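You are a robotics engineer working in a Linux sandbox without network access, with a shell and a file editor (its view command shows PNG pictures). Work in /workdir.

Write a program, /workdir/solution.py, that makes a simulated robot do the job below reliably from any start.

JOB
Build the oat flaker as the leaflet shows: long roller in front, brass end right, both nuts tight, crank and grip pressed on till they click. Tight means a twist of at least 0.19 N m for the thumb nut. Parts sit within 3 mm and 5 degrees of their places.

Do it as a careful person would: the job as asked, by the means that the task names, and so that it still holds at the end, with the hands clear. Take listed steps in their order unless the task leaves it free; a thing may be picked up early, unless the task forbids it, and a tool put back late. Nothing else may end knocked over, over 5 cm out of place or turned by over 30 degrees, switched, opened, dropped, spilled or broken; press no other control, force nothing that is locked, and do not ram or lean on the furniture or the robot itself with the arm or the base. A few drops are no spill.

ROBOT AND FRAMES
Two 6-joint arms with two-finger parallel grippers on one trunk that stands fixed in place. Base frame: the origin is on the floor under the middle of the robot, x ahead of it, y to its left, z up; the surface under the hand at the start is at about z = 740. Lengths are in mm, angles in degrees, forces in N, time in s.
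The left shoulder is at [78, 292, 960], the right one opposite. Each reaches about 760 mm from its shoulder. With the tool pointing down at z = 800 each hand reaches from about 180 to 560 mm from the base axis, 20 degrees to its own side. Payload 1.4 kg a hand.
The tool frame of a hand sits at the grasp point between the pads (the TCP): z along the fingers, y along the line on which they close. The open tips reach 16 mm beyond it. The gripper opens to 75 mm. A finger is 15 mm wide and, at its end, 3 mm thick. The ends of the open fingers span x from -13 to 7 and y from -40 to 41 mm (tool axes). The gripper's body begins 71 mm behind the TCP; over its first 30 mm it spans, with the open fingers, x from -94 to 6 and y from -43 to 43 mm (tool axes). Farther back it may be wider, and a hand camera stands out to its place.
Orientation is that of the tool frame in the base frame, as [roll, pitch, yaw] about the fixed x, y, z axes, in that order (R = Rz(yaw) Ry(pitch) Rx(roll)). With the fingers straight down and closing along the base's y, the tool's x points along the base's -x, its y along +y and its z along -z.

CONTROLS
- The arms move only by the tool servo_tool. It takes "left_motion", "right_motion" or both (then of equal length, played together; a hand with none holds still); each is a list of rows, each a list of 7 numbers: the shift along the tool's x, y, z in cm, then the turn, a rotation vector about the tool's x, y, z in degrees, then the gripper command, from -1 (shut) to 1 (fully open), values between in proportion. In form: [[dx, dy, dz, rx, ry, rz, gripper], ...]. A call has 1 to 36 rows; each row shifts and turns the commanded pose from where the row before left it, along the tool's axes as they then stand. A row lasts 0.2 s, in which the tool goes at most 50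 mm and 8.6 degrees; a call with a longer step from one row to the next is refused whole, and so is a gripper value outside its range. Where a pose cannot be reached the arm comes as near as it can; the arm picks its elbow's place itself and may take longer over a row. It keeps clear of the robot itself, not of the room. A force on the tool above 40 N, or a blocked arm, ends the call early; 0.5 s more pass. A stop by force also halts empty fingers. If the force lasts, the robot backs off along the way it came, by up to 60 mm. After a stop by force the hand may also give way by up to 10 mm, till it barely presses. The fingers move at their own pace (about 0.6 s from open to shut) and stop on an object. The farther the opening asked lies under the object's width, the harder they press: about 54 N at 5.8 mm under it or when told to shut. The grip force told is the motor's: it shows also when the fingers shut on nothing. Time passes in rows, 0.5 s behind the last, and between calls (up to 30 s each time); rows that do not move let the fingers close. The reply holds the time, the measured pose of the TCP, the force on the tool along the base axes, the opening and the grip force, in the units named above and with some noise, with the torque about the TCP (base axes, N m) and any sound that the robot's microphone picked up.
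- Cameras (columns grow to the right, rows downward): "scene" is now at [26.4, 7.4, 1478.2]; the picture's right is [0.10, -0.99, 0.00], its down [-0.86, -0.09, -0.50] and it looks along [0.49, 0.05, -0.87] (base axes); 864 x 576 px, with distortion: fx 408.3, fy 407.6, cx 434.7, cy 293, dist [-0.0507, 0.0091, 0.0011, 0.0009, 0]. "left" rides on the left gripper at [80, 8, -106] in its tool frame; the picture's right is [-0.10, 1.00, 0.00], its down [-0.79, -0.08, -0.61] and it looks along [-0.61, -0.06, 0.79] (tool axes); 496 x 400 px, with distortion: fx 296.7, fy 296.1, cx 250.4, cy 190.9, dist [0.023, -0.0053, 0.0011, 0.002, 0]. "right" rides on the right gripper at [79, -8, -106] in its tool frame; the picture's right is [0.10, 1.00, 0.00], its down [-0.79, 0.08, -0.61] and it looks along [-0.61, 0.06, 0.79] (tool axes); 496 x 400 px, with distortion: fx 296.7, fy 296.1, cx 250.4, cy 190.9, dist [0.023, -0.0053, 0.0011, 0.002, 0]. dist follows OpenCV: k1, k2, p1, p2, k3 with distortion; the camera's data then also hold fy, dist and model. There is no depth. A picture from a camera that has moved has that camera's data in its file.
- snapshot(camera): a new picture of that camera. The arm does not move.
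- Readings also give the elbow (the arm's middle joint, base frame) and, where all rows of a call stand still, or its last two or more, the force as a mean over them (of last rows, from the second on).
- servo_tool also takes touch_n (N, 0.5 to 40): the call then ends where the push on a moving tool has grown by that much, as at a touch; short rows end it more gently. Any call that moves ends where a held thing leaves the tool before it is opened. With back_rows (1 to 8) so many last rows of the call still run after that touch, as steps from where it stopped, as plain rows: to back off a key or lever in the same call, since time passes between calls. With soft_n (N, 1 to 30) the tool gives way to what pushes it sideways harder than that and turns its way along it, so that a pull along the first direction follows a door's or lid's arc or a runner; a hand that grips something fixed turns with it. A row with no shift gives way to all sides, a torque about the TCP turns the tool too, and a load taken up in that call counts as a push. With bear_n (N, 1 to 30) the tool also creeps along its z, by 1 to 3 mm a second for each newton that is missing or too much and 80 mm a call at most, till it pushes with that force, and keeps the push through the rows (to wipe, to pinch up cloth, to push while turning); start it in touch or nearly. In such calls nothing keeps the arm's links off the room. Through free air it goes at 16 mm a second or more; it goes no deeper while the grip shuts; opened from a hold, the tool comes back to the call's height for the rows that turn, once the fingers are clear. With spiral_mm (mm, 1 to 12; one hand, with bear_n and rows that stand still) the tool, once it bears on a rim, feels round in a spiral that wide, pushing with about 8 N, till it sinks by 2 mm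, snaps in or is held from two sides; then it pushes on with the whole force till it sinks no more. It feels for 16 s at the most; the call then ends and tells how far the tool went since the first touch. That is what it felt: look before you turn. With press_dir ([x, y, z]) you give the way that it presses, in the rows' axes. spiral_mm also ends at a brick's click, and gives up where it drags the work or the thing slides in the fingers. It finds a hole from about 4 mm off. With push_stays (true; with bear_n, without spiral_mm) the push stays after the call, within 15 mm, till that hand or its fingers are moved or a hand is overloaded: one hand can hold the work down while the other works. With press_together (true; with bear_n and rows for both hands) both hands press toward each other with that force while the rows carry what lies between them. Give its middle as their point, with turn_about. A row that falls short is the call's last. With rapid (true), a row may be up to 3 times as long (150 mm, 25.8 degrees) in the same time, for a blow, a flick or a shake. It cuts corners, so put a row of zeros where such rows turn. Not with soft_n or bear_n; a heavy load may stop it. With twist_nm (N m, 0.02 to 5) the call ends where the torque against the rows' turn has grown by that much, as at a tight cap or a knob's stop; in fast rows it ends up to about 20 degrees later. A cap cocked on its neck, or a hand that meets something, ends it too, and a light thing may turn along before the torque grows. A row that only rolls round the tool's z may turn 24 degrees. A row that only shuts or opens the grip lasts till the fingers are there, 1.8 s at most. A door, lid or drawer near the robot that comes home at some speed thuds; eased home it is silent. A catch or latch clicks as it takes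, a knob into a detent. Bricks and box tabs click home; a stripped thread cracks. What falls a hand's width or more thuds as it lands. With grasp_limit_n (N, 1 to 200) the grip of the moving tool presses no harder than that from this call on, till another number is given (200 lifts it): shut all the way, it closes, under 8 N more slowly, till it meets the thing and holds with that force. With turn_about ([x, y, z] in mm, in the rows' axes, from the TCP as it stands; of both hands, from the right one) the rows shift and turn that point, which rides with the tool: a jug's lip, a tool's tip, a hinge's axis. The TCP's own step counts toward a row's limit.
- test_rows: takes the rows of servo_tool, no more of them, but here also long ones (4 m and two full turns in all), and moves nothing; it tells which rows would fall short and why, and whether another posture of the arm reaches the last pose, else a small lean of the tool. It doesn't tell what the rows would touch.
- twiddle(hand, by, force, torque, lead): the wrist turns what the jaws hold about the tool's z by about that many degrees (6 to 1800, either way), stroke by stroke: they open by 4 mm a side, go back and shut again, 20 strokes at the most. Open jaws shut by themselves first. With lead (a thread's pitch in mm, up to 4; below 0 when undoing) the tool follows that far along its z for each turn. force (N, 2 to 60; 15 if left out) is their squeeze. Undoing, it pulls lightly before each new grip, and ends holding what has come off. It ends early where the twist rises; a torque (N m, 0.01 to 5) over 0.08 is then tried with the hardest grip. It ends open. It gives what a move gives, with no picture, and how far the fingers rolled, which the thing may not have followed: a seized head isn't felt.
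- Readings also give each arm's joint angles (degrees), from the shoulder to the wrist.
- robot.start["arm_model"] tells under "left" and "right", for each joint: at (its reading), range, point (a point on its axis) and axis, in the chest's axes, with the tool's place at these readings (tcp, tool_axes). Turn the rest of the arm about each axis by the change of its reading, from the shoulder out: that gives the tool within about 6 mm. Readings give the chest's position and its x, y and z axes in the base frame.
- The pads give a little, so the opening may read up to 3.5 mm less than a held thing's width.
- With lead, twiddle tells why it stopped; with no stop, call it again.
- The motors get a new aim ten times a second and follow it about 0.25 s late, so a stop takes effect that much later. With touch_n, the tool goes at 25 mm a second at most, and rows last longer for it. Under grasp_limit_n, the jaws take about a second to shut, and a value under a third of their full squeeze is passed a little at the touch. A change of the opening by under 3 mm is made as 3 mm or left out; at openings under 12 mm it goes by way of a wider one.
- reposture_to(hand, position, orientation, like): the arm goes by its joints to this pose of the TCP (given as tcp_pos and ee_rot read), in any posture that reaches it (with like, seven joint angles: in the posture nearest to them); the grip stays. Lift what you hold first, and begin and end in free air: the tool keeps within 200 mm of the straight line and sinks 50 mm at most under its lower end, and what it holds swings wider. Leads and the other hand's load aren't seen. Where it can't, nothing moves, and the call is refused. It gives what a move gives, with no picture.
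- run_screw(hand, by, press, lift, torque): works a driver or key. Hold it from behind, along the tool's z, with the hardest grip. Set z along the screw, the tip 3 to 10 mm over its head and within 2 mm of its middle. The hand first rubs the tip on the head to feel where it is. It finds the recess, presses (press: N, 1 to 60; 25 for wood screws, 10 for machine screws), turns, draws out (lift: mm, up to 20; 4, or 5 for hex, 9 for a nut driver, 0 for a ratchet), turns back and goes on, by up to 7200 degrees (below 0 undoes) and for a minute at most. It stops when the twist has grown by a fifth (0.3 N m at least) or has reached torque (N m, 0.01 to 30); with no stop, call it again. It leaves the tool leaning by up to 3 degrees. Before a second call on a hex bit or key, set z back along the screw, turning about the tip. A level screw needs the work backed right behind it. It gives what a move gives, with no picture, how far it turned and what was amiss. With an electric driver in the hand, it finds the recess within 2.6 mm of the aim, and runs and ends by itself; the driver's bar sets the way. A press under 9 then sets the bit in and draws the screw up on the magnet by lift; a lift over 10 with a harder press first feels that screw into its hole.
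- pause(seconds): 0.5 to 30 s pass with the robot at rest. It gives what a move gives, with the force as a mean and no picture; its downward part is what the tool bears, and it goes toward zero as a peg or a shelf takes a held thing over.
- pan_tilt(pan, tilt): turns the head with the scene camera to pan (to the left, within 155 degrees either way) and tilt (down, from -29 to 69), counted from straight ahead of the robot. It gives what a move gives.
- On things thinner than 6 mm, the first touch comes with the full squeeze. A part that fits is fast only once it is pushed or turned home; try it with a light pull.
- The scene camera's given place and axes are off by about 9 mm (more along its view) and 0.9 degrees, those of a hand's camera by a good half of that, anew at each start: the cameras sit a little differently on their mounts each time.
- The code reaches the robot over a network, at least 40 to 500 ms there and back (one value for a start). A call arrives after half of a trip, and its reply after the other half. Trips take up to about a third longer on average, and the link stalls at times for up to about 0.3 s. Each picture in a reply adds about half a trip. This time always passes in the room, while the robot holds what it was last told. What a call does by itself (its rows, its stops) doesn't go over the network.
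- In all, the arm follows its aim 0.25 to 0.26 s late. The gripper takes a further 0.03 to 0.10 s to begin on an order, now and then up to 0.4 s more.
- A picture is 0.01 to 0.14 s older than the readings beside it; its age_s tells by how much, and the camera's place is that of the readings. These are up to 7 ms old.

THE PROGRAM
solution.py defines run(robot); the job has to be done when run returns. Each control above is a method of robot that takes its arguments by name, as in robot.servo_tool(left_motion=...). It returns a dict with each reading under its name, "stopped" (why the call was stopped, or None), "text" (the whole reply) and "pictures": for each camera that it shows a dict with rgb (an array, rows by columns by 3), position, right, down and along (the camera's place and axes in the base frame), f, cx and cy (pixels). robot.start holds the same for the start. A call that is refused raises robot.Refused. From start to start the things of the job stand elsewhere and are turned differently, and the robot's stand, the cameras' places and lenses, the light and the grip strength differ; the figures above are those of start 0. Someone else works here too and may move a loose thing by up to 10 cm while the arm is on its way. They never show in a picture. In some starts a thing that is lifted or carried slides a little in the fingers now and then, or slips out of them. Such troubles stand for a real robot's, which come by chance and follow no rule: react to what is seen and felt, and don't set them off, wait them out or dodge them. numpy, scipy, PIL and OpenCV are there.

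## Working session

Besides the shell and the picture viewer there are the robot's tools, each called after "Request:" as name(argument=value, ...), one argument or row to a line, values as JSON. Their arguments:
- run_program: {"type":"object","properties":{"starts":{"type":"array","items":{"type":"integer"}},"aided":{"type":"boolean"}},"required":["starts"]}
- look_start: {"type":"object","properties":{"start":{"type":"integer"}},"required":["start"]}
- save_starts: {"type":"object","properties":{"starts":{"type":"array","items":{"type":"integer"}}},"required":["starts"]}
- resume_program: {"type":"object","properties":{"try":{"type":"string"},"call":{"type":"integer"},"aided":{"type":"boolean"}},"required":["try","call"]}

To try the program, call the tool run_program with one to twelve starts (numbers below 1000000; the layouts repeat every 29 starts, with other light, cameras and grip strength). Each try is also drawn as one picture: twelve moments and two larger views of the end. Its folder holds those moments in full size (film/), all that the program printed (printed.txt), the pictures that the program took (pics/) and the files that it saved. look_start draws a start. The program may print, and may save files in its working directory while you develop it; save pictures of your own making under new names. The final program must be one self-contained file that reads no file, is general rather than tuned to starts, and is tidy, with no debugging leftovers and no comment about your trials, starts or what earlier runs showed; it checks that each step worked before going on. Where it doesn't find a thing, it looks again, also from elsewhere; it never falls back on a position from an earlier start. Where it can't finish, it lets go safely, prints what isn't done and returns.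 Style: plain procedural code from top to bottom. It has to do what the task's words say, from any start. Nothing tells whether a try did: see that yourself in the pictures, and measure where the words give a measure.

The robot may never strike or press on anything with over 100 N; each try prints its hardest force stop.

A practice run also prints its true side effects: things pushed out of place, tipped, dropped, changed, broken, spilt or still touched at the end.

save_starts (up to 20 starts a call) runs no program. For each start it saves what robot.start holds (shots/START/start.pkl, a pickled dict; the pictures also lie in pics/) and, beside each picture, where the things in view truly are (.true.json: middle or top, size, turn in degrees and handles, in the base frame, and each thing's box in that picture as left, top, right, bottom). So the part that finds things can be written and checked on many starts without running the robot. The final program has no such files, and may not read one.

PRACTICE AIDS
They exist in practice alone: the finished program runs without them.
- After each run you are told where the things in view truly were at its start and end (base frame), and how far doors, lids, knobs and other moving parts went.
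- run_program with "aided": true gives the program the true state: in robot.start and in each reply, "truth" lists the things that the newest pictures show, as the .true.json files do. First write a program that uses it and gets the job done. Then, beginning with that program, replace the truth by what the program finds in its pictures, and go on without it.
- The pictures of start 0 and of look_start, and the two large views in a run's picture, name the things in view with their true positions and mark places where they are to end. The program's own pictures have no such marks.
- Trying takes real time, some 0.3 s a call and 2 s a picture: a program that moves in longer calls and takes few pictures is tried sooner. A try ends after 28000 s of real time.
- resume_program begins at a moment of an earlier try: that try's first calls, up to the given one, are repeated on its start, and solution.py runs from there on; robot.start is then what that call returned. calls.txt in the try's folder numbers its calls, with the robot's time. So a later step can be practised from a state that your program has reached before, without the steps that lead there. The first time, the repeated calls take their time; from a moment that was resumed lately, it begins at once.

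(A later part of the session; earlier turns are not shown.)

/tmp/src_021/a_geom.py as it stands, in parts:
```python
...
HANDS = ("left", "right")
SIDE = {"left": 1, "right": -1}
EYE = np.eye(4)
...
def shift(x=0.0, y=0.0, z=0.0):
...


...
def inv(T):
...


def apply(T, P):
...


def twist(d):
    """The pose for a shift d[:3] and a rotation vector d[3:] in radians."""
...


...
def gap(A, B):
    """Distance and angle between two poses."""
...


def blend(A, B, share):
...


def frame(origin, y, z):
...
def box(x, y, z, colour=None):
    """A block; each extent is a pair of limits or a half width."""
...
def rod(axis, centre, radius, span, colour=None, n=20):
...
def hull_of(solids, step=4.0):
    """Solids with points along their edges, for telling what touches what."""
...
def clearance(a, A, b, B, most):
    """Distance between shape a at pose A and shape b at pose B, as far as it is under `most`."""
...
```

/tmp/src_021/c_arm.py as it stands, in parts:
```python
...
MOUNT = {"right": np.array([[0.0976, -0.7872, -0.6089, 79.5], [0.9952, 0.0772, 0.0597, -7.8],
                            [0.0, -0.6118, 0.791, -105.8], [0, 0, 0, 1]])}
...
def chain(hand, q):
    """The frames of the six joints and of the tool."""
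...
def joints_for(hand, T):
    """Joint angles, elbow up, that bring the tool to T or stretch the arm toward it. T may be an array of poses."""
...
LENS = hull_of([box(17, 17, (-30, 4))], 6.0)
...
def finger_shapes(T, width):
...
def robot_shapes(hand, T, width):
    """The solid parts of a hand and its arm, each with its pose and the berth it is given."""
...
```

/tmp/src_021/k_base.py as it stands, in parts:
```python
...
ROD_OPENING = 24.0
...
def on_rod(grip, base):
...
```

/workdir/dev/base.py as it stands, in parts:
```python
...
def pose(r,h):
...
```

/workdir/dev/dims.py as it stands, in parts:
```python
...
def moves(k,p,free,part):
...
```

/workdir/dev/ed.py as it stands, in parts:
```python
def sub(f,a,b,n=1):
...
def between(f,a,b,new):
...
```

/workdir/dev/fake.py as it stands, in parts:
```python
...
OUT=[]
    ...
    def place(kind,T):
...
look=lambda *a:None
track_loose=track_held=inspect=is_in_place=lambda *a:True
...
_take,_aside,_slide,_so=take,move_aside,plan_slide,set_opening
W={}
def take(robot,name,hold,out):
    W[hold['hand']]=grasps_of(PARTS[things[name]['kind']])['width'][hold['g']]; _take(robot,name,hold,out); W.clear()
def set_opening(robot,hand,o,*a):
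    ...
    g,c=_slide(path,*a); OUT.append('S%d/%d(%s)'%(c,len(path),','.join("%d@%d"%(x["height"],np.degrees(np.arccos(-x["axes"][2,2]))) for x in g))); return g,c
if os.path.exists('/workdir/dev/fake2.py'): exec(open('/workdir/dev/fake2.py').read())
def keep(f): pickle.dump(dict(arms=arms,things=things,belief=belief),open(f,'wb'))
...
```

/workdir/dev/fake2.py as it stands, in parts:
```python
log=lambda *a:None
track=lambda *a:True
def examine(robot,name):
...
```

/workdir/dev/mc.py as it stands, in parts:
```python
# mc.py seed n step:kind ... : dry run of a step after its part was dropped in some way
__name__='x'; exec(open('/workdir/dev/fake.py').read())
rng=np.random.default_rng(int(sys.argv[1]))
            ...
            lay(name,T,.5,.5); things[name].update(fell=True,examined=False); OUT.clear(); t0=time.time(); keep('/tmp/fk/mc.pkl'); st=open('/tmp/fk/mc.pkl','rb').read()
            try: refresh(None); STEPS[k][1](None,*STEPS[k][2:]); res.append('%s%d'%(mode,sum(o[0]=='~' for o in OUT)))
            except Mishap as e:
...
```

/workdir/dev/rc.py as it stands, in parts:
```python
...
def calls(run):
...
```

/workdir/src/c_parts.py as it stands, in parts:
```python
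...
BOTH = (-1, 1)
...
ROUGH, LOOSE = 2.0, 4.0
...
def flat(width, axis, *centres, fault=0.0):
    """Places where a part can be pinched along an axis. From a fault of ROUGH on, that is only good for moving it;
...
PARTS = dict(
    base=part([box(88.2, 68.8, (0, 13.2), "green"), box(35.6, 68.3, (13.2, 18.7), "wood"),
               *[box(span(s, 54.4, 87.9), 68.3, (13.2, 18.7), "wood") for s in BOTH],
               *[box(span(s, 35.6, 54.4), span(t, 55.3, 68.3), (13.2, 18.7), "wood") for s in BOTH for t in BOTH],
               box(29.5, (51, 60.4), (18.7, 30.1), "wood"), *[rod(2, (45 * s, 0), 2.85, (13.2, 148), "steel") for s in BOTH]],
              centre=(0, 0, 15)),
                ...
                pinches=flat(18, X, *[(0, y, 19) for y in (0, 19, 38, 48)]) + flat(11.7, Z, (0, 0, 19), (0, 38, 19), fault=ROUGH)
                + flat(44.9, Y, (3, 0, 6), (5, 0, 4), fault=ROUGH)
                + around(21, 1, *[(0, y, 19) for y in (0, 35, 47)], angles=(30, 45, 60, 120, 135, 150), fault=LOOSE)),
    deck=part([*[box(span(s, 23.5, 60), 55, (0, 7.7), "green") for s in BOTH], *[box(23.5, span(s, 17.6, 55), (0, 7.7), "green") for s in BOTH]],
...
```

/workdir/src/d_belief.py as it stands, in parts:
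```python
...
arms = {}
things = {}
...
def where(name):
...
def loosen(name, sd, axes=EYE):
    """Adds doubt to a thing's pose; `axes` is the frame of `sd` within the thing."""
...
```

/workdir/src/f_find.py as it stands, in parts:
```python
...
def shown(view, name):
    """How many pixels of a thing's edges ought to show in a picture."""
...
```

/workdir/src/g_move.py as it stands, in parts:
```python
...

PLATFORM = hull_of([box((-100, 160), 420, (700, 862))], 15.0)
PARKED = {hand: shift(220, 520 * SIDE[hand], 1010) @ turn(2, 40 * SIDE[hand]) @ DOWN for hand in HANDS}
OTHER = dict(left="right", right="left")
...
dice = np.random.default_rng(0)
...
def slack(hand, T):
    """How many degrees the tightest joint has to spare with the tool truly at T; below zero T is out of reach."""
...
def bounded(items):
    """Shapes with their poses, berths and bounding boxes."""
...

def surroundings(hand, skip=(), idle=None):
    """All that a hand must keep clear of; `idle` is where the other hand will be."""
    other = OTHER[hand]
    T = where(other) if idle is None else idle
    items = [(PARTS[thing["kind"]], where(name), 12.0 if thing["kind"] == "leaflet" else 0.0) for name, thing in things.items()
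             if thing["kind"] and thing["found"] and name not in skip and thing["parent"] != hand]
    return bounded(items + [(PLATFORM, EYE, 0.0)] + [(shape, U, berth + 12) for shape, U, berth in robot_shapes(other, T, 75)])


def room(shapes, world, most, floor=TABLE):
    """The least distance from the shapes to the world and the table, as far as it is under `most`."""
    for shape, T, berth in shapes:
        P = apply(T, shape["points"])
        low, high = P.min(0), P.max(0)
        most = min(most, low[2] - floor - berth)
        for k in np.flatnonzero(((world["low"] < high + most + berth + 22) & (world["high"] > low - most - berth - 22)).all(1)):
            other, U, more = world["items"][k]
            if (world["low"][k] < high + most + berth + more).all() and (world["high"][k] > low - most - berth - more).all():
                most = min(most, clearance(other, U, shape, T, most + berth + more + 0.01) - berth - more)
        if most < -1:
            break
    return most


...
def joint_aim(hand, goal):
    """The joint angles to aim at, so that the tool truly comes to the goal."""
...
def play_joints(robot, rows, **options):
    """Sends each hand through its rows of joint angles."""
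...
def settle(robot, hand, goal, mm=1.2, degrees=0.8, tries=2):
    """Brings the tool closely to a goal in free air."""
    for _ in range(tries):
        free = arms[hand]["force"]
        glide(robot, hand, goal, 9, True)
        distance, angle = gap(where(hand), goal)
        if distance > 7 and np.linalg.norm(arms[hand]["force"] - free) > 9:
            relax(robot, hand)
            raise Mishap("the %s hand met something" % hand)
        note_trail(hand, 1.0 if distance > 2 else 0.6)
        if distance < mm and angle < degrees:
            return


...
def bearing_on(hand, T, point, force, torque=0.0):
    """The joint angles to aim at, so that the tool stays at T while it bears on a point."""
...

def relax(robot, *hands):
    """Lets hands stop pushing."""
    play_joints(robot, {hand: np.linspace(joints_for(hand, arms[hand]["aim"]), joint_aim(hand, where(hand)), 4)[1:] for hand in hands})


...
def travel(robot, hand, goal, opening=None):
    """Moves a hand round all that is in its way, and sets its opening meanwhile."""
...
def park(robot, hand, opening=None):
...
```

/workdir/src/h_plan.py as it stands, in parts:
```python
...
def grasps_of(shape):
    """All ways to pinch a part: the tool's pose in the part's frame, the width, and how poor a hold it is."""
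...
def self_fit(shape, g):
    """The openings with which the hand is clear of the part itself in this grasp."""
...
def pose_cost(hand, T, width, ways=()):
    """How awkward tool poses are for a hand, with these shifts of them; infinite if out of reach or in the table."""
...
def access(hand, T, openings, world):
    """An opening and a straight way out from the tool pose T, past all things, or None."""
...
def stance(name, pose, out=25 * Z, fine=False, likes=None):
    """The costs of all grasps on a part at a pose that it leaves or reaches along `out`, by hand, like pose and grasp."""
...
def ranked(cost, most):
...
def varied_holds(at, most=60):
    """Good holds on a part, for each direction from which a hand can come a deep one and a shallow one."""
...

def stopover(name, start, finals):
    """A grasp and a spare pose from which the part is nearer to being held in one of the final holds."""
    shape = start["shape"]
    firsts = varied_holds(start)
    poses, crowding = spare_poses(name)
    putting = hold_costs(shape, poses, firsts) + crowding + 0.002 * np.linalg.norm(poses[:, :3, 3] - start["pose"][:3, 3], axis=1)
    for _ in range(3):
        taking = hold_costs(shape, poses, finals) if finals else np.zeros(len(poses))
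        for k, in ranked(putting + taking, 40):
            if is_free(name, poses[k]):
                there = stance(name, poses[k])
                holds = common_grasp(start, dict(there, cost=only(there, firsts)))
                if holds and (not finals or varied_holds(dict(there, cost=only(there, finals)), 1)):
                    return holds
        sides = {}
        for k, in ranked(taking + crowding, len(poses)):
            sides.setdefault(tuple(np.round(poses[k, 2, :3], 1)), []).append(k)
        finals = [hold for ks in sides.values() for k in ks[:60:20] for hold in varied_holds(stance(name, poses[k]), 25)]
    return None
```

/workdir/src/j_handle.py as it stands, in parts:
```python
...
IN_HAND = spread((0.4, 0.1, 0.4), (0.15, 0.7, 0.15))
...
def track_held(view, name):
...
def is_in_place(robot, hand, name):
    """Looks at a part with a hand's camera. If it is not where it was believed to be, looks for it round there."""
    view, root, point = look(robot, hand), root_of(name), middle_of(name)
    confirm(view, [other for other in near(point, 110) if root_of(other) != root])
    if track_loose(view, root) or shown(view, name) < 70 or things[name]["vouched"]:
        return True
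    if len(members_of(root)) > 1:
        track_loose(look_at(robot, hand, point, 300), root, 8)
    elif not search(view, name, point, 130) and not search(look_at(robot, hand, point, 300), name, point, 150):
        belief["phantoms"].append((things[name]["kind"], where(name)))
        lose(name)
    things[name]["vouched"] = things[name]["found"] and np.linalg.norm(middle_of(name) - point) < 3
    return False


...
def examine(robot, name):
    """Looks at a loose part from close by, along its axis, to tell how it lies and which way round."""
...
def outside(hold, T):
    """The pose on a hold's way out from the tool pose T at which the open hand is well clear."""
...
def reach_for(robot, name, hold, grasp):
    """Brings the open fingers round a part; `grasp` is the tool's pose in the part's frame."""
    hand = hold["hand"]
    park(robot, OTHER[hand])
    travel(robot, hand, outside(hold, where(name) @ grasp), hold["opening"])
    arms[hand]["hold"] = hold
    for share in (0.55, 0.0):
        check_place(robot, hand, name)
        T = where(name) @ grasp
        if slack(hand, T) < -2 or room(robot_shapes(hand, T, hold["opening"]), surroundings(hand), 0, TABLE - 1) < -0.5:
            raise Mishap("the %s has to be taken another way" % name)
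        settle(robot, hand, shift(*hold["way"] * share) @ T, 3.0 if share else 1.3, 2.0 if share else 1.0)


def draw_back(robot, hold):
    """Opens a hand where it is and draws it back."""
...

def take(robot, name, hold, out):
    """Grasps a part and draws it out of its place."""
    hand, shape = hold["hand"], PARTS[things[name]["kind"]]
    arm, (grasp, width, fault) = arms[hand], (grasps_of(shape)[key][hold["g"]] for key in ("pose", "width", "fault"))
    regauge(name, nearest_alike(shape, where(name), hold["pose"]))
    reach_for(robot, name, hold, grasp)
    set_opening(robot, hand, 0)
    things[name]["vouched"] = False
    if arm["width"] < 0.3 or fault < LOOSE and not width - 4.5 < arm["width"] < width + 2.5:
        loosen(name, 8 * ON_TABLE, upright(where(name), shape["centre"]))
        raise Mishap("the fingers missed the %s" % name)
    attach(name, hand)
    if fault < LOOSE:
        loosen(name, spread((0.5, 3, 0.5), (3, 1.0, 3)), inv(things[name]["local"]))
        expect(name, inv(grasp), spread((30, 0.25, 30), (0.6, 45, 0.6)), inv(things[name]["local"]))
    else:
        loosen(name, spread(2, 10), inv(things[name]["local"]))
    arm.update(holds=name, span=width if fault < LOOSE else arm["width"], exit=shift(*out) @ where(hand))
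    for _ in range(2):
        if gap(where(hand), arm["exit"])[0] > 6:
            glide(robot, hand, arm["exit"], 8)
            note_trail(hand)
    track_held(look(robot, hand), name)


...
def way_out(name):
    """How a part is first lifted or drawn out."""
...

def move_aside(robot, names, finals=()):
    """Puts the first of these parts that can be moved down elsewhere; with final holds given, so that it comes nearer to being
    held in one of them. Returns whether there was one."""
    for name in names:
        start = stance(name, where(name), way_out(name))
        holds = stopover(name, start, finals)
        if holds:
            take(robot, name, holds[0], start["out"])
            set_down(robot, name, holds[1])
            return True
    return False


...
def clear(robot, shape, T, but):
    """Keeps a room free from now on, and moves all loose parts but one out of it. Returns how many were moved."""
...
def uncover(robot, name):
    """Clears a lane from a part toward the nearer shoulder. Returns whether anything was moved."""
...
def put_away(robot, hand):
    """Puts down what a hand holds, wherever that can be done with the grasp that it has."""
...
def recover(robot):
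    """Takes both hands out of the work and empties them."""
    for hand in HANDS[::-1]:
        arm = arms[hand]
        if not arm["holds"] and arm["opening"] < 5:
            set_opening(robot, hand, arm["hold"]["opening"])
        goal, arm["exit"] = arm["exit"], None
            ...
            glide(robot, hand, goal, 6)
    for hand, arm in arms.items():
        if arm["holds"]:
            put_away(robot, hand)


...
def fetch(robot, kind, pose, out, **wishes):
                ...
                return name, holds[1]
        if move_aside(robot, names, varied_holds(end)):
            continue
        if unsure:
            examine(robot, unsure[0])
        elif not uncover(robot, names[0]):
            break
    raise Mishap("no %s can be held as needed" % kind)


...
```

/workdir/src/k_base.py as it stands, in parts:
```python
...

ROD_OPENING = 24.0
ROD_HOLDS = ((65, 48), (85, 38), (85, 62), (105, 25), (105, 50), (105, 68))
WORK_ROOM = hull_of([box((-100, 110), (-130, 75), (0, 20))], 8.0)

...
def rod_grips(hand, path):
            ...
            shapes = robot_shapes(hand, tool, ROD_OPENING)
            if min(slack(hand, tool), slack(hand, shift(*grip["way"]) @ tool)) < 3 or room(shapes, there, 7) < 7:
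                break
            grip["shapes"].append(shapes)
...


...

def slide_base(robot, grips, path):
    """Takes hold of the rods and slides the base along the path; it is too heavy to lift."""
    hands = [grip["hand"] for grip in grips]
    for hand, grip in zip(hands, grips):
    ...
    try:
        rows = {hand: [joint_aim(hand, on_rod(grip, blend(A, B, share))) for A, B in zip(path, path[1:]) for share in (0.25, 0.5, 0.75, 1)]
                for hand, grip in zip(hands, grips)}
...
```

```bash
cd /workdir && export OMP_NUM_THREADS=1 && cat dev/rc.py; cat > /tmp/t5.py <<'E'
exec(open('/workdir/dev/base.py').read()); exec(open('/workdir/dev/rc.py').read().split("if __name__")[0])
names='f f palm lens stalk wlink wmotor fore'.split()
for run in sorted(os.listdir('/workdir/runs')):
    if run[:3] not in('020','021'): continue
    for n,k,kw,out,aim in calls(run):
        if 'out of reach' in out['text']:
            h='left' if 'left hand out' in out['text'] else 'right'; T=pose(out,h); o=OTHER[h]
            S=robot_shapes(h,T,out[h+'_grip_width']); W=bounded([(s,U,0) for s,U,_ in robot_shapes(o,pose(out,o),out[o+'_grip_width'])])
            pl=[clearance(PLATFORM,EYE,s,U,99) for s,U,_ in S]; ot=[room([(s,U,0)],W,99,0) for s,U,_ in S]
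            why=out['text'].split('out of reach')[1].split(': ')[2].split(';')[0][:28]
            print(run[2:],n,h[0],T[:3,3].round(),'q',joints_for(h,T).round(),'aim',joints_for(h,aim[h]).round(),'plat %s %.0f'%(names[np.argmin(pl)],min(pl)),'other %.0f'%min(ot),why)
E
python3 /tmp/t5.py | sed 's/\. / /g; s/  */ /g'
```

```text
import pickle,glob,re,collections,sys
def calls(run):
    out=[]
    with open('/workdir/runs/%s/calls.pkl'%run,'rb') as f:
        while True:
            try: out.append(pickle.load(f))
            except EOFError: return out
if __name__=='__main__':
    C=calls('021_start14')
    for c in C:
        if c[0] in (1070,1071): print(c[0],list(c[3].keys())); print(c[3]['text'])
    cnt=collections.Counter(); keys=collections.Counter()
    for r in glob.glob('/workdir/runs/021*'):
        for c in calls(r.split('/')[-1]):
            keys.update(c[3].keys())
            for l in c[3]['text'].split('\n'): cnt[re.sub(r'-?[0-9.]+','#',l)[:110]]+=1
    for k,v in cnt.most_common(): print(v,k)
    print(keys)
0_start0 523 l [408 152 900.] q [-29 24 80 80 -1 118.] aim [-28 25 78 81 -1 119.] plat f 99 other 99 joint 6 at its end (1 is at 
0_start0 524 l [408 152 900.] q [-29 24 80 80 -1 118.] aim [-16 25 67 89 -1 -92.] plat f 99 other 99 joint 6 at its end (1 is at 
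0_start0 643 l [416 157 912.] q [-28 29 70 89 0 118.] aim [-28 31 72 90 1 118.] plat f 99 other 99 joint 6 at its end (1 is at 
0_start0 644 l [416 156 912.] q [-28 29 70 89 -0 118.] aim [-16 28 65 93 0 -92.] plat f 99 other 99 joint 6 at its end (1 is at 
0_start12 542 l [400 144 899.] q [-29 24 79 82 3 118.] aim [-29 25 79 82 3 118.] plat f 99 other 99 joint 6 at its end (1 is at 
0_start12 746 r [ 284 -351 763.] q [ 13 17 143 11 50 71.] aim [ 12 18 144 13 49 71.] plat lens 30 other 99 the arm can't take that pose
0_start12 747 r [ 227 -366 758.] q [ 13 15 150 12 50 73.] aim [ 21 10 142 37 51 85.] plat lens -25 other 99 the arm would meet the robot
0_start12 748 r [ 225 -371 760.] q [ 11 14 150 13 50 70.] aim [-54 5 75 92 0 -16.] plat lens -26 other 99 the arm would meet the robot
0_start12 749 r [ 225 -371 760.] q [ 11 14 150 13 50 70.] aim [-54 7 76 92 2 -14.] plat lens -26 other 99 the arm would meet the robot
0_start12 750 r [ 225 -371 760.] q [ 11 14 150 13 50 70.] aim [-54 7 76 92 2 -14.] plat lens -26 other 99 the arm would meet the robot
0_start12 751 r [ 226 -371 760.] q [ 11 14 150 13 50 70.] aim [-54 7 76 92 2 -14.] plat lens -26 other 99 the arm would meet the robot
0_start20 537 l [404 81 900.] q [-38 31 70 83 -0 118.] aim [-38 30 69 84 0 118.] plat f 99 other 99 joint 6 at its end (1 is at 
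0_start20 538 l [404 81 900.] q [-38 31 70 83 -0 118.] aim [ -26 31 58 93 -0 -101.] plat f 99 other 99 joint 6 at its end (1 is at 
0_start22 468 l [218 322 873.] q [ 7 -7 123 67 -0 4.] aim [ 11 -8 124 67 0 4.] plat f 47 other 99 the arm would meet the robot
0_start6 517 l [402 124 905.] q [-32 20 84 74 2 117.] aim [-31 21 82 75 3 117.] plat f 99 other 99 joint 6 at its end (1 is at 
0_start6 955 l [228 334 871.] q [ 12 -10 125 62 1 1.] aim [ 13 -10 125 62 1 1.] plat f 48 other 99 the arm would meet the robot
0_start6 1050 l [229 330 871.] q [ 10 -10 125 62 0 1.] aim [ 13 -10 125 62 0 1.] plat f 50 other 99 the arm would meet the robot
0_start6 1182 l [227 328 873.] q [ 10 -10 124 63 0 1.] aim [ 13 -10 125 62 0 1.] plat f 48 other 99 the arm would meet the robot
1_start17 179 l [324 65 849.] q [-56 7 135 -10 -39 -33.] aim [-62 8 138 -17 -42 -35.] plat lens -1 other 99 the arm would meet the robot
1_start17 184 l [325 62 850.] q [-56 7 135 -11 -40 -33.] aim [-62 8 138 -17 -42 -35.] plat lens 0 other 99 the arm would meet the robot
1_start17 188 l [325 61 851.] q [-57 8 135 -12 -41 -33.] aim [-62 8 138 -17 -42 -35.] plat lens 1 other 99 the arm would meet the robot
1_start28 607 l [224 334 868.] q [ 8 -9 125 62 -3 4.] aim [ 13 -11 126 63 -2 6.] plat f 51 other 99 the arm would meet the robot
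1_start28 742 l [ 121 393 1107.] q [ 64 -46 89 101 11 24.] aim [ -5 -46 95 140 38 80.] plat f 99 other 99 joint 4 at its end (1 is at 
```

```bash
cd /workdir && export OMP_NUM_THREADS=1 && cat > /tmp/t6.py <<'E'
exec(open('/workdir/dev/base.py').read()); exec(open('/workdir/dev/rc.py').read().split("if __name__")[0])
names='f f palm lens stalk wlink wmotor fore'.split()
rows=[]
for run in sorted(os.listdir('/workdir/runs')):
    if run[:3] not in('020','021'): continue
    for n,k,kw,out,aim in calls(run):
        for h in HANDS:
            T=pose(out,h); P=apply(T@MOUNT[h],LENS['points']); d=np.hypot(P[:,0]-60,P[:,1]-300*SIDE[h])
            if d.min()<110: rows.append((round(d.min()),round(P[d.argmin(),2]),'body' in out['text'],run[2:],n))
seen=set()
for r in sorted(rows):
    if r[:4] not in seen and len(seen)<22: seen.add(r[:4]); print(r)
for n,k,kw,out,aim in calls('021_start17'):
    if n in(148,150,151,165,167,168,169,170):
        L,R=pose(out,'left'),pose(out,'right'); S=robot_shapes('left',L,out['left_grip_width']); U=robot_shapes('right',R,out['right_grip_width'])
        c=np.array([[clearance(a,A,b,B,60) for b,B,_ in U] for a,A,_ in S]); i,j=np.unravel_index(c.argmin(),c.shape)
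        pl=[clearance(PLATFORM,EYE,s,V,99) for s,V,_ in S]
        print(n,L[:3,3].round(),joints_for('left',L).round(),np.round(out['left_ft_force']),'|',R[:3,3].round(),joints_for('right',R).round(),np.round(out['right_ft_force']),names[i],names[j],round(c.min()),'plat',names[np.argmin(pl)],round(min(pl)),'lag',gap(L,aim['left'])[0].round(),gap(R,aim['right'])[0].round())
E
python3 /tmp/t6.py | sed 's/\. / /g; s/  */ /g'; ls runs/021_start17/film | head -20; python3 dev/ov.py 021_start17 3 480 144 149 166
```

```text
(18, 1097, False, '1_start27', 1501)
(24, 1158, False, '1_start28', 742)
(50, 987, False, '1_start28', 674)
(52, 984, True, '1_start28', 607)
(52, 985, False, '0_start6', 1456)
(52, 986, False, '0_start6', 1533)
(52, 987, False, '0_start6', 1259)
(52, 988, False, '0_start6', 1341)
(52, 988, True, '0_start6', 1182)
(53, 984, True, '0_start6', 955)
(53, 985, False, '0_start6', 687)
(53, 990, False, '1_start16', 666)
(53, 997, True, '0_start22', 468)
(55, 986, False, '0_start22', 461)
(55, 988, False, '1_start18', 914)
(56, 993, False, '0_start20', 858)
(57, 987, False, '1_start18', 883)
(57, 1029, False, '0_start6', 1249)
(59, 984, False, '1_start18', 876)
(59, 992, False, '0_start20', 851)
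(60, 1026, False, '0_start6', 1247)
(60, 1080, False, '0_start6', 1522)
148 [376 22 833.] [-52 22 127 -26 -35 -27.] [-0 0 -1.] | [471 21 853.] [ 29 41 73 34 -42 -50.] [ 5 2 -1.] f palm 39 plat lens 49 lag 3.0 11.0
150 [376 22 833.] [-52 22 127 -26 -35 -27.] [ 0 -1 -0.] | [466 23 836.] [ 29 43 73 34 -43 -51.] [-4 -2 1.] f palm 37 plat lens 49 lag 3.0 3.0
151 [376 22 833.] [-52 22 127 -26 -35 -27.] [ 0 -2 0.] | [465 24 834.] [ 29 44 73 34 -43 -51.] [-2 0 0.] f palm 37 plat lens 49 lag 3.0 8.0
165 [376 22 830.] [-52 23 127 -25 -35 -28.] [ 0 1 -0.] | [471 19 852.] [ 28 41 73 34 -42 -50.] [-5 -2 1.] f palm 41 plat lens 50 lag 2.0 9.0
167 [376 22 830.] [-52 23 126 -25 -35 -28.] [-2 1 1.] | [466 25 840.] [ 29 43 73 34 -42 -50.] [-2 -0 0.] f palm 36 plat lens 50 lag 2.0 5.0
168 [376 22 830.] [-52 23 127 -25 -35 -28.] [-0 1 1.] | [466 57 812.] [ 32 49 70 29 -40 -46.] [-2 -0 0.] f palm 29 plat lens 50 lag 2.0 4.0
169 [376 22 830.] [-52 23 127 -25 -35 -28.] [-1 0 -0.] | [468 57 813.] [ 32 49 70 28 -40 -46.] [-2 0 -1.] f palm 30 plat lens 50 lag 2.0 4.0
170 [343 40 830.] [-46 16 139 -35 -12 -14.] [-2 -0 2.] | [436 28 813.] [ 32 38 92 10 -39 -41.] [-1 1 0.] f palm 29 plat lens 35 lag 78.0 36.0
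00_0s.png
01_33s.png
02_69s.png
03_94s.png
04_141s.png
05_177s.png
06_248s.png
07_292s.png
08_402s.png
09_454s.png
10_492s.png
11_499s.png
```

View /tmp/m.png

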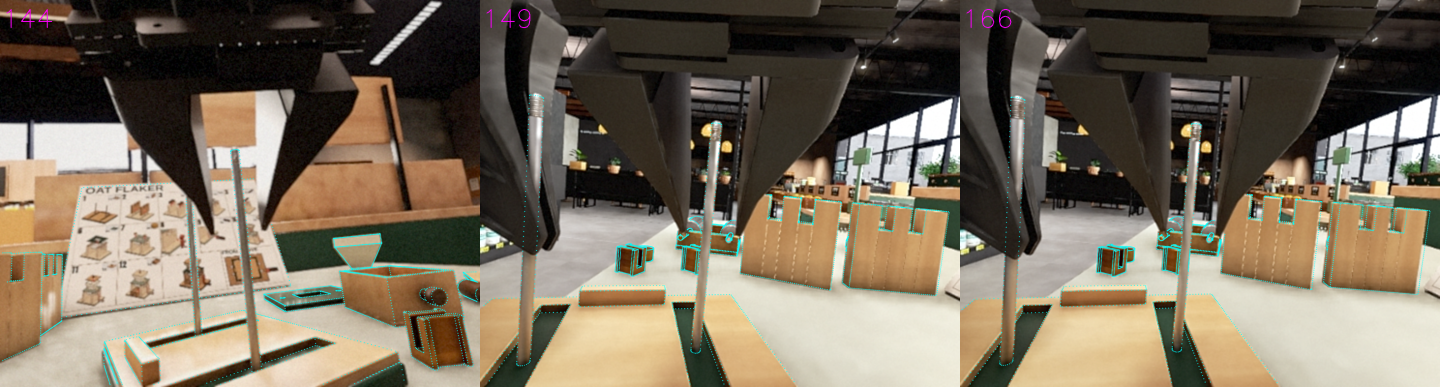

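```bash
cd /workdir && export OMP_NUM_THREADS=1 && python3 - <<'E'
import cv2,numpy as np
ims=[cv2.imread('/workdir/runs/021_start17/film/%s.png'%f) for f in('08_402s','09_454s')]
print(ims[0].shape); cv2.imwrite('/tmp/m.png',np.hstack([cv2.resize(i,(760,760*i.shape[0]//i.shape[1])) for i in ims]))
E
cat > /tmp/t7.py <<'E'
exec(open('/workdir/dev/base.py').read()); exec(open('/workdir/dev/rc.py').read().split("if __name__")[0])
C={c[0]:c for c in calls('021_start17')}
for h in HANDS:
    T=C[169][4][h]
    for i,r in enumerate(C[170][2][h+'_motion']):
        T=T@twist(np.r_[np.array(r[:3])*10,np.radians(r[3:6])])
        if i%5==0: F=chain(h,joints_for(h,T)); print(h,i,T[:3,3].round(),joints_for(h,T).round(),'elbow',F[2][:3,3].round(),'wrist',F[3][:3,3].round())
print(C[170][3]['text'])
E
python3 /tmp/t7.py; grep -i "lean" -r runs/021_start17/*.txt | head
```

```text
(400, 640, 3)
left 0 [372.  23. 831.] [-53.  22. 128. -27. -35. -27.] elbow [ 133.  204. 1204.] wrist [209. 104. 985.]
left 5 [355.  38. 831.] [-53.  19. 133. -29. -36. -27.] elbow [ 124.  214. 1209.] wrist [194. 120. 986.]
left 10 [355.  51. 831.] [-52.  18. 136. -31. -35. -26.] elbow [ 123.  220. 1211.] wrist [191. 132. 985.]
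left 15 [358.  64. 832.] [-50.  17. 138. -33. -33. -24.] elbow [ 123.  226. 1212.] wrist [192. 144. 984.]
left 20 [365.  76. 832.] [-47.  17. 139. -35. -31. -23.] elbow [ 126.  230. 1213.] wrist [196. 154. 983.]
left 25 [375.  85. 832.] [-44.  17. 139. -36. -28. -21.] elbow [ 130.  232. 1212.] wrist [203. 162. 981.]
left 30 [388.  91. 833.] [-41.  18. 138. -37. -26. -19.] elbow [ 136.  233. 1211.] wrist [212. 166. 980.]
left 35 [401.  93. 833.] [-39.  19. 136. -37. -24. -18.] elbow [ 143.  232. 1209.] wrist [224. 166. 980.]
right 0 [461.  59. 809.] [ 33.  49.  71.  28. -40. -45.] elbow [ 243. -182. 1135.] wrist [ 428.  -62. 1012.]
right 5 [447.  64. 810.] [ 34.  47.  74.  25. -40. -44.] elbow [ 236. -180. 1141.] wrist [ 414.  -58. 1011.]
right 10 [448.  51. 809.] [ 33.  46.  76.  26. -40. -45.] elbow [ 235. -187. 1145.] wrist [ 415.  -70. 1012.]
right 15 [445.  38. 809.] [ 32.  44.  79.  25. -41. -47.] elbow [ 233. -193. 1150.] wrist [ 413.  -82. 1012.]
right 20 [439.  27. 809.] [ 31.  42.  83.  24. -41. -48.] elbow [ 228. -199. 1156.] wrist [ 406.  -92. 1013.]
right 25 [429.  18. 809.] [ 31.  40.  87.  22. -42. -48.] elbow [ 222. -204. 1163.] wrist [ 397. -101. 1013.]
right 30 [417.  13. 809.] [ 31.  37.  91.  20. -41. -48.] elbow [ 215. -208. 1170.] wrist [ 385. -106. 1013.]
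right 35 [404.  11. 809.] [ 32.  35.  95.  18. -41. -47.] elbow [ 207. -210. 1175.] wrist [ 372. -109. 1013.]
time_s: 448.6
left_tcp_pos: [343.4, 40.3, 829.7]
left_ee_rot: [-168.0, 60.2, 161.7]
left_ft_force: [-2.5, -0.2, 1.7]
left_torque: [0.31, -0.06, -0.04]
left_grip_width: 5.5
left_gripper_force: 56.2
left_joint angles: [46.2, 15.6, 0.0, 153.1, -48.8, 102.3, 13.8]
left_elbow: [122.8, 233.9, 1214.2]
right_tcp_pos: [435.7, 28.5, 812.7]
right_ee_rot: [-175.5, 53.3, -90.8]
right_ft_force: [-0.6, 0.9, 0.0]
right_torque: [-0.16, 0.76, 0.0]
right_grip_width: 5.7
right_gripper_force: 56.0
right_joint angles: [31.6, 38.4, 0.0, 105.6, -3.7, 50.8, -40.6]
right_elbow: [216.9, -203.8, 1167.1]
left joints allow a turn about the tool's z of: [130.0, -100.0]
right joints allow a turn about the tool's z of: [160.0, -70.0]
chest position: [0.2, -0.0, 960.0]
chest axes: [[1.0, 0.0, 0.0], [0.0, 1.0, 0.0], [0.0, 0.0, 1.0]]
head pan, tilt: [4.9, 60.1]
stops so far: 1, the hardest at 40 N
stopped in row 36 (left hand): the force on the tool passed its limit at 40 N (the readings are from after the stop); the commanded pose is now the measured one
```

View /tmp/m.png

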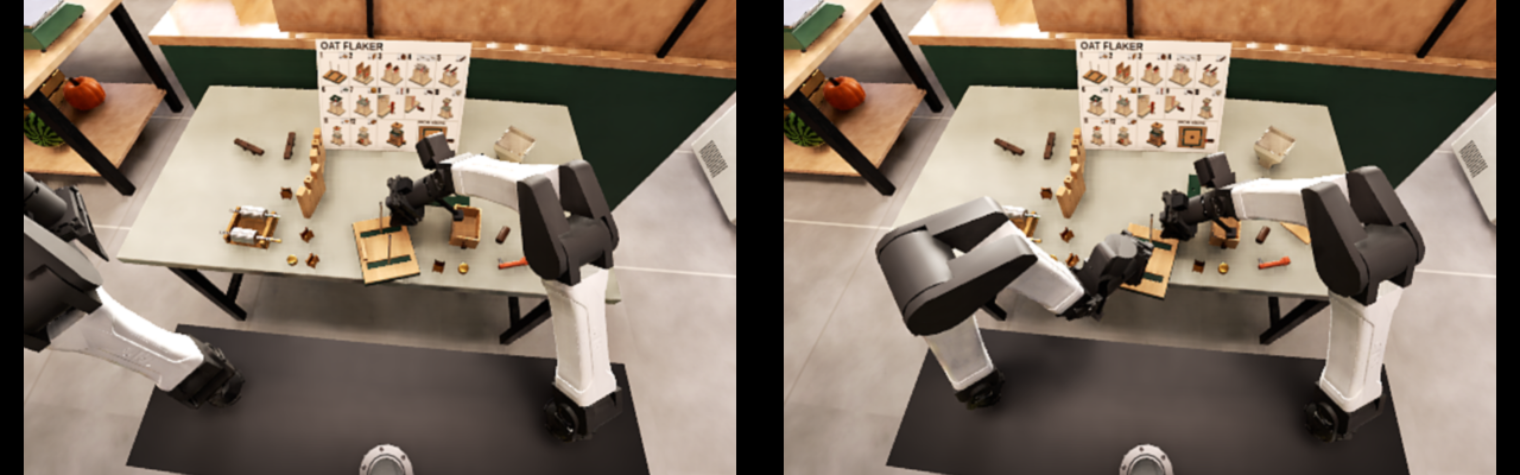

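```bash
cd /workdir && export OMP_NUM_THREADS=1 && cat > /tmp/t8.py <<'E'
exec(open('/workdir/dev/base.py').read()); exec(open('/workdir/dev/rc.py').read().split("if __name__")[0])
for run in ['013_start3','013_start5','013_start7','013_start8','013_start13','021_start17','021_start14','021_start18','021_start28']:
    for n,k,kw,out,aim in calls(run):
        if k=='servo_tool' and 'left_motion' in kw and 'right_motion' in kw and max(out['left_grip_width'],out['right_grip_width'])<8 and n<400 and len(kw['left_motion'])>4:
            L,R=pose(out,'left'),pose(out,'right')
            print(run[2:],n,len(kw['left_motion']),L[:2,3].round(),R[:2,3].round(),'F',np.round(out['left_ft_force']),np.round(out['right_ft_force']),'lag',(aim['left']-L)[:3,3].round(),(aim['right']-R)[:3,3].round(),'STOP' if out['stopped'] else '')
E
python3 /tmp/t8.py | sed 's/\. / /g; s/  */ /g; s/\.\]/]/g'; grep -c "DONE 0" runs/013_start{3,5,7,8,13}/log.txt; grep -h MISHAP runs/013_start{3,5,7,8,13}/log.txt | cut -c1-150
```

```text
1_start17 131 28 [465 60] [375 38] F [ 2 3 -2] [ 4 -6 -0] lag [-17 -9 -0] [-22 22 -3] 
1_start17 132 7 [462 51] [369 40] F [ 6 4 -5] [ 2 -10 -1] lag [-30 -9 -2] [-40 41 -4] 
1_start17 170 36 [343 40] [436 28] F [-2 -0 2] [-1 1 0] lag [58 53 3] [-32 -17 -3] STOP
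1_start14 101 20 [391 97] [403 12] F [ 8 -2 -4] [ 7 4 -5] lag [-6 0 -1] [-11 1 2] 
1_start14 102 7 [386 96] [395 9] F [ 5 -2 -8] [ 2 2 -4] lag [-8 3 -2] [-13 3 4] 
1_start18 127 28 [410 146] [409 64] F [ 5 1 -3] [ 9 6 -4] lag [-11 -0 -6] [-15 -4 -9] 
1_start18 128 7 [404 144] [400 62] F [ 7 -2 -5] [ 9 5 -5] lag [-15 1 -9] [-21 -5 -13] 
1_start28 76 24 [406 119] [404 43] F [ 7 1 -5] [ 9 7 -4] lag [-14 -4 -4] [-6 -5 -1] 
1_start28 77 7 [397 116] [399 41] F [ 5 2 -6] [ 3 5 -4] lag [-16 -7 -5] [-6 -9 -1] 
runs/013_start3/log.txt:0
runs/013_start5/log.txt:0
runs/013_start7/log.txt:0
runs/013_start8/log.txt:0
runs/013_start13/log.txt:0
```

```bash
cd /workdir && export OMP_NUM_THREADS=1 OPENBLAS_NUM_THREADS=1 && python3 - <<'E'
exec(open('/workdir/dev/ed.py').read())
sub('src/g_move.py','PLATFORM = hull_of([box((-100, 160), 420, (700, 862))], 15.0)','PLATFORM = hull_of([box((-100, 160), 420, (700, 862)), *[rod(2, (60, 300 * s), 55, (862, 1010), n=12) for s in BOTH]], 15.0)')
sub('src/g_move.py','if distance > 7 and np.linalg.norm(arms[hand]["force"] - free) > 9:','if distance > 10 and np.linalg.norm(arms[hand]["force"] - free) > 10:')
between('src/g_move.py','def surroundings','def room','''def surroundings(hand, skip=(), idle=None, span=0.0):
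    """All that a hand must keep clear of. `idle` is where the other hand will be, and `span` the width of what it will hold there."""
    other = OTHER[hand]
    T, span = (where(other), arms[other]["span"]) if idle is None else (idle, span)
    items = [(PARTS[thing["kind"]], where(name), 12.0 if thing["kind"] == "leaflet" else 0.0) for name, thing in things.items()
             if thing["kind"] and thing["found"] and name not in skip and thing["parent"] != hand]
    arm = [(shape, U, 2 + 1.5 * berth if span else 12 + berth) for shape, U, berth in robot_shapes(other, T, span or 75)]
    return bounded(items + [(PLATFORM, EYE, 0.0)] + arm)


''')
# base
sub('src/k_base.py','''            if min(slack(hand, tool), slack(hand, shift(*grip["way"]) @ tool)) < 3 or room(shapes, there, 7) < 7:
                break''','''            back = shift(*grip["way"]) @ tool
            if min(slack(hand, tool), slack(hand, back)) < 3 or room(shapes + robot_shapes(hand, back, ROD_OPENING), there, 7) < 7:
                break''')
between('src/k_base.py','def slide_base','    hands = [grip["hand"]','''def haul(robot, grips, path):
    """Draws the base along the path by its rods. The hands take some of its weight, and pull the harder the more it lags."""
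    pulls = {grip["hand"]: 2.0 for grip in grips}
    for A, B in zip(path, path[1:]):
        ways = {grip["hand"]: (on_rod(grip, B) - on_rod(grip, A))[:3, 3] for grip in grips}
        ways = {hand: way / max(np.linalg.norm(way), 3) for hand, way in ways.items()}
        for shares in ((0.25, 0.5, 0.75, 1), *[(1, 1, 1)] * 4):
            tools = {grip["hand"]: [on_rod(grip, blend(A, B, share)) for share in shares] for grip in grips}
            play_joints(robot, {hand: [bearing_on(hand, T, T[:3, 3], ROD_LIFT * Z + pulls[hand] * ways[hand]) for T in tools[hand]] for hand in tools})
            lags = {hand: (tools[hand][-1] - where(hand))[:3, 3] @ ways[hand] for hand in tools}
            log("HAUL", *["%s pull %.1f lag %.1f off %s F %s" % (h, pulls[h], lags[h], (tools[h][-1] - where(h))[:3, 3], arms[h]["force"]) for h in tools])
            pulls = {hand: np.clip(pulls[hand] + 0.25 * lags[hand], 0, 22) for hand in pulls}
            if max(lags.values()) < (3 if B is path[-1] else 10):
                break
        if max(lags.values()) > 25:
            return


def slide_base(robot, grips, path):
    """Takes hold of the rods and slides the base along the path; it is too heavy to carry."""
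''')
between('src/k_base.py','        rows = {hand: [joint_aim(hand, on_rod','        relax(robot, *hands)','        haul(robot, grips, path)\n')
sub('src/k_base.py','ROD_OPENING = 24.0\n','ROD_OPENING = 24.0\nROD_LIFT = 7.0\n')
# hand-over plan
sub('src/h_plan.py','def stopover(name, start, finals):\n    """A grasp and a spare pose from which the part is nearer to being held in one of the final holds."""','def stopover(name, start, finals, moves):\n    """A grasp and a spare pose from which the part can be got into one of the final holds in so many moves."""')
sub('src/h_plan.py','''    for _ in range(3):
        taking =''','''    for left in range(moves)[::-1]:
        taking =''')
sub('src/h_plan.py','''        sides = {}
        for k, in ranked(taking + crowding, len(poses)):''','''        sides = {}
        for k, in ranked(taking + crowding, len(poses) * (left > 0)):''')
open('/workdir/src/h_plan.py','a').write('''

def meeting(name, start, finals):
    """A way to pass a part from hand to hand into one of the final holds.

    Returns the giver's holds where the part lies and in the air, and the taker's holds in the air and at the end."""
    shape = start["shape"]
    grasps, world = grasps_of(shape), surroundings("left", (name,), PARKED["right"])
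    spots = dice.uniform((290, -220, 830), (460, 260, 1080), (12000, 3))
    apart = np.linalg.norm(spots[:, None] - np.clip(spots[:, None], world["low"], world["high"]), axis=2).min(1)
    poses = np.array([frame(spot, np.cross(way, other), way) @ shift(*-shape["centre"])
                      for spot, (way, other) in zip(spots, dice.normal(size=(len(spots), 2, 3)))])[apart > 45 + shape["radius"]]
    costs, pairs = {}, []
    for first, final in itertools.product(varied_holds(start), finals):
        if first["hand"] != final["hand"] and grasps["fault"][first["g"]] < LOOSE:
            A = grasps["pose"][first["g"]]
            pairs += [(sum(hold["cost"] + grasps["cost"][hold["g"]] for hold in (first, final)) + facing, first, final, v)
                      for v, facing in enumerate((shape["alike"] @ grasps["pose"][final["g"]])[:, :3, 2] @ A[:3, 2]) if facing < 0.3]
    for _, first, final, v in sorted(pairs, key=lambda pair: pair[0])[:1500]:
        holds, likes = (first, final), (EYE, shape["alike"][v])
        tools = [like @ grasps["pose"][hold["g"]] for hold, like in zip(holds, likes)]
        widths = [grasps["width"][hold["g"]] for hold in holds]
        if room(finger_shapes(tools[0], widths[0]), bounded(finger_shapes(tools[1], widths[1])), 5, -1e6) < 5:
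            continue
        keys = [(hold["hand"], hold["g"], k * v) for k, hold in enumerate(holds)]
        for key, T, width in zip(keys, tools, widths):
            if key not in costs:
                costs[key] = pose_cost(key[0], poses @ T, width)
        for k, in ranked(costs[keys[0]] + costs[keys[1]] + 0.004 * poses[:, 2, 3], 3):
            aloft = []
            for hold, like, T, other, width in zip(holds, likes, tools, tools[::-1], widths[::-1]):
                there = bounded(surroundings(hold["hand"], (name,), poses[k] @ other, width)["items"] + [(shape, poses[k], 0.0)])
                found = access(hold["hand"], poses[k] @ T, self_fit(shape, hold["g"])[:2], there)
                if not found:
                    break
                aloft.append(dict(hold, opening=found[0], way=found[1], pose=poses[k] @ like))
            if len(aloft) == 2:
                return first, *aloft, final
    return None
''')
# handling
sub('src/j_handle.py','''    if track_loose(view, root) or shown(view, name) < 70 or things[name]["vouched"]:
        return True''','''    if track_loose(view, root) or shown(view, name) < 70 or things[name]["vouched"] or things[name]["parent"] in HANDS:
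        return True''')
sub('src/j_handle.py','''    hand = hold["hand"]
    park(robot, OTHER[hand])
    travel(robot, hand, outside(hold, where(name) @ grasp), hold["opening"])''','''    hand = hold["hand"]
    if not arms[OTHER[hand]]["holds"]:
        park(robot, OTHER[hand])
    travel(robot, hand, outside(hold, where(name) @ grasp), hold["opening"])''')
sub('src/j_handle.py','''def take(robot, name, hold, out):
    """Grasps a part and draws it out of its place."""''','''def take(robot, name, hold, out, giver=None):
    """Grasps a part and draws it out of its place, or has the other hand give up its hold on it."""''')
sub('src/j_handle.py','''exit=shift(*out) @ where(hand))
    for _ in range(2):''','''exit=shift(*out) @ where(hand))
    if giver:
        draw_back(robot, giver)
        park(robot, giver["hand"])
    for _ in range(2):''')
sub('src/j_handle.py','''def move_aside(robot, names, finals=()):''','''def hand_over(robot, name, finals):
    """Gets a part into one of the final holds by way of the other hand. Returns that hold, or None if there is no such way."""
    start = stance(name, where(name), way_out(name))
    holds = meeting(name, start, finals)
    if not holds:
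        return None
    first, giver, taker, final = holds
    take(robot, name, first, start["out"])
    for move in (travel, settle):
        move(robot, giver["hand"], giver["pose"] @ inv(things[name]["local"]))
        if not track_held(look(robot, giver["hand"]), name):
            loosen(name, 4 * IN_HAND, inv(things[name]["local"]))
    take(robot, name, taker, 0 * Z, giver)
    return final


def move_aside(robot, names, finals=(), moves=1):''')
sub('src/j_handle.py','holds = stopover(name, start, finals)','holds = stopover(name, start, finals, moves)')
sub('src/j_handle.py','''        if move_aside(robot, names, varied_holds(end)):
            continue
        if unsure:
            examine(robot, unsure[0])
        elif not uncover(robot, names[0]):
            break
''','''        finals, unsure = varied_holds(end), [name for name in unsure if not things[name]["examined"]]
        if move_aside(robot, names, finals):
            continue
        if unsure:
            examine(robot, unsure[0])
            continue
        hold = hand_over(robot, names[0], finals)
        if hold:
            return names[0], hold
        if not (move_aside(robot, names, finals, 3) or uncover(robot, names[0]) or move_aside(robot, names)):
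            break
''')
sub('src/j_handle.py','''    for hand, arm in arms.items():
        if arm["holds"]:
            put_away(robot, hand)''','''    for hand, arm in arms.items():
        if arm["holds"]:
            park(robot, OTHER[hand])
            put_away(robot, hand)''')
sub('dev/fake.py','''def take(robot,name,hold,out):
    W[hold['hand']]=grasps_of(PARTS[things[name]['kind']])['width'][hold['g']]; _take(robot,name,hold,out); W.clear()''','''def take(robot,name,hold,out,*a):
    if a: OUT.append('H')
    W[hold['hand']]=grasps_of(PARTS[things[name]['kind']])['width'][hold['g']]; _take(robot,name,hold,out,*a); W.clear()''')
sub('dev/fake2.py','log=lambda *a:None','log=lambda *a:None\nbearing_on=lambda hand,T,*a:joint_aim(hand,T)')
sub('dev/mc.py',"res.append('%s%d'%(mode,sum(o[0]=='~' for o in OUT)))","res.append('%s%s/%.0f'%(mode,''.join(o[0] for o in OUT if o[0] in '~H'),time.time()-t0))")
sub('src/c_parts.py','''
                + flat(44.9, Y, (3, 0, 6), (5, 0, 4), fault=ROUGH)''','')
E
sed -i '1s/$/ hand_over haul/; 2s/$/ meeting/' dev/trace.txt; rm -f /tmp/fk/1??_*; (timeout 560 python3 dev/mc.py 1 6 10:keeper 6:bearing:13 13:nut:12 15:grip > /tmp/a.txt 2>&1 & sleep 1; timeout 560 python3 dev/mc.py 2 4 2:cheek:1 14:crank 16:hopper:13 18:box:12 > /tmp/b.txt 2>&1; wait); cat /tmp/a.txt /tmp/b.txt
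```

```text
10:keeper rest 0 oFAIL[100:10 no keeper] h/2 o~/1 h/0 o/0 h~/3
10:keeper rest 1 oH/2 hH/3 oH/2 hH/2 oH/2 hH/2
10:keeper rest 2 oH/2 hH/2 oH/2 hH/2 oH/2 hH/2
6:bearing:13 rest 1 oFAIL[104:6 no bearin] bFAIL[105:6 no bearin] hFAIL[106:6 no bearin] oFAIL[107:6 no bearin] bFAIL[108:6 no bearin] hFAIL[109:6 no bearin]
6:bearing:13 rest 3 oFAIL[110:6 no bearin] bFAIL[111:6 no bearin] hFAIL[112:6 no bearin] oFAIL[113:6 no bearin] bFAIL[114:6 no bearin] hFAIL[115:6 no bearin]
2:cheek:1 rest 1 o~/1 hH/3 o~/1 hH/5
14:crank rest 0 o~~/6 h~~/5 o~~/5 h~~/4
14:crank rest 1 o~H/4 h~H/5 o~~H/6 h~H/5
14:crank rest 2 oFAIL[101:14 no crank ] hFAIL[102:14 no crank ] o~~/7 hFAIL[103:14 no crank ]
14:crank rest 3 o~H/6 h~~H/6 o~~H/8 h~H/6
16:hopper:13 rest 1 o/0 h~/3 o/0 h~/3
16:hopper:13 rest 3 o~/1 hH/3 oH/2 hH/2
18:box:12 rest 1 oH/4 hH/3 o~/3 h~/6
18:box:12 rest 2 o~/3 h~/3 o~/2 h~/3
```

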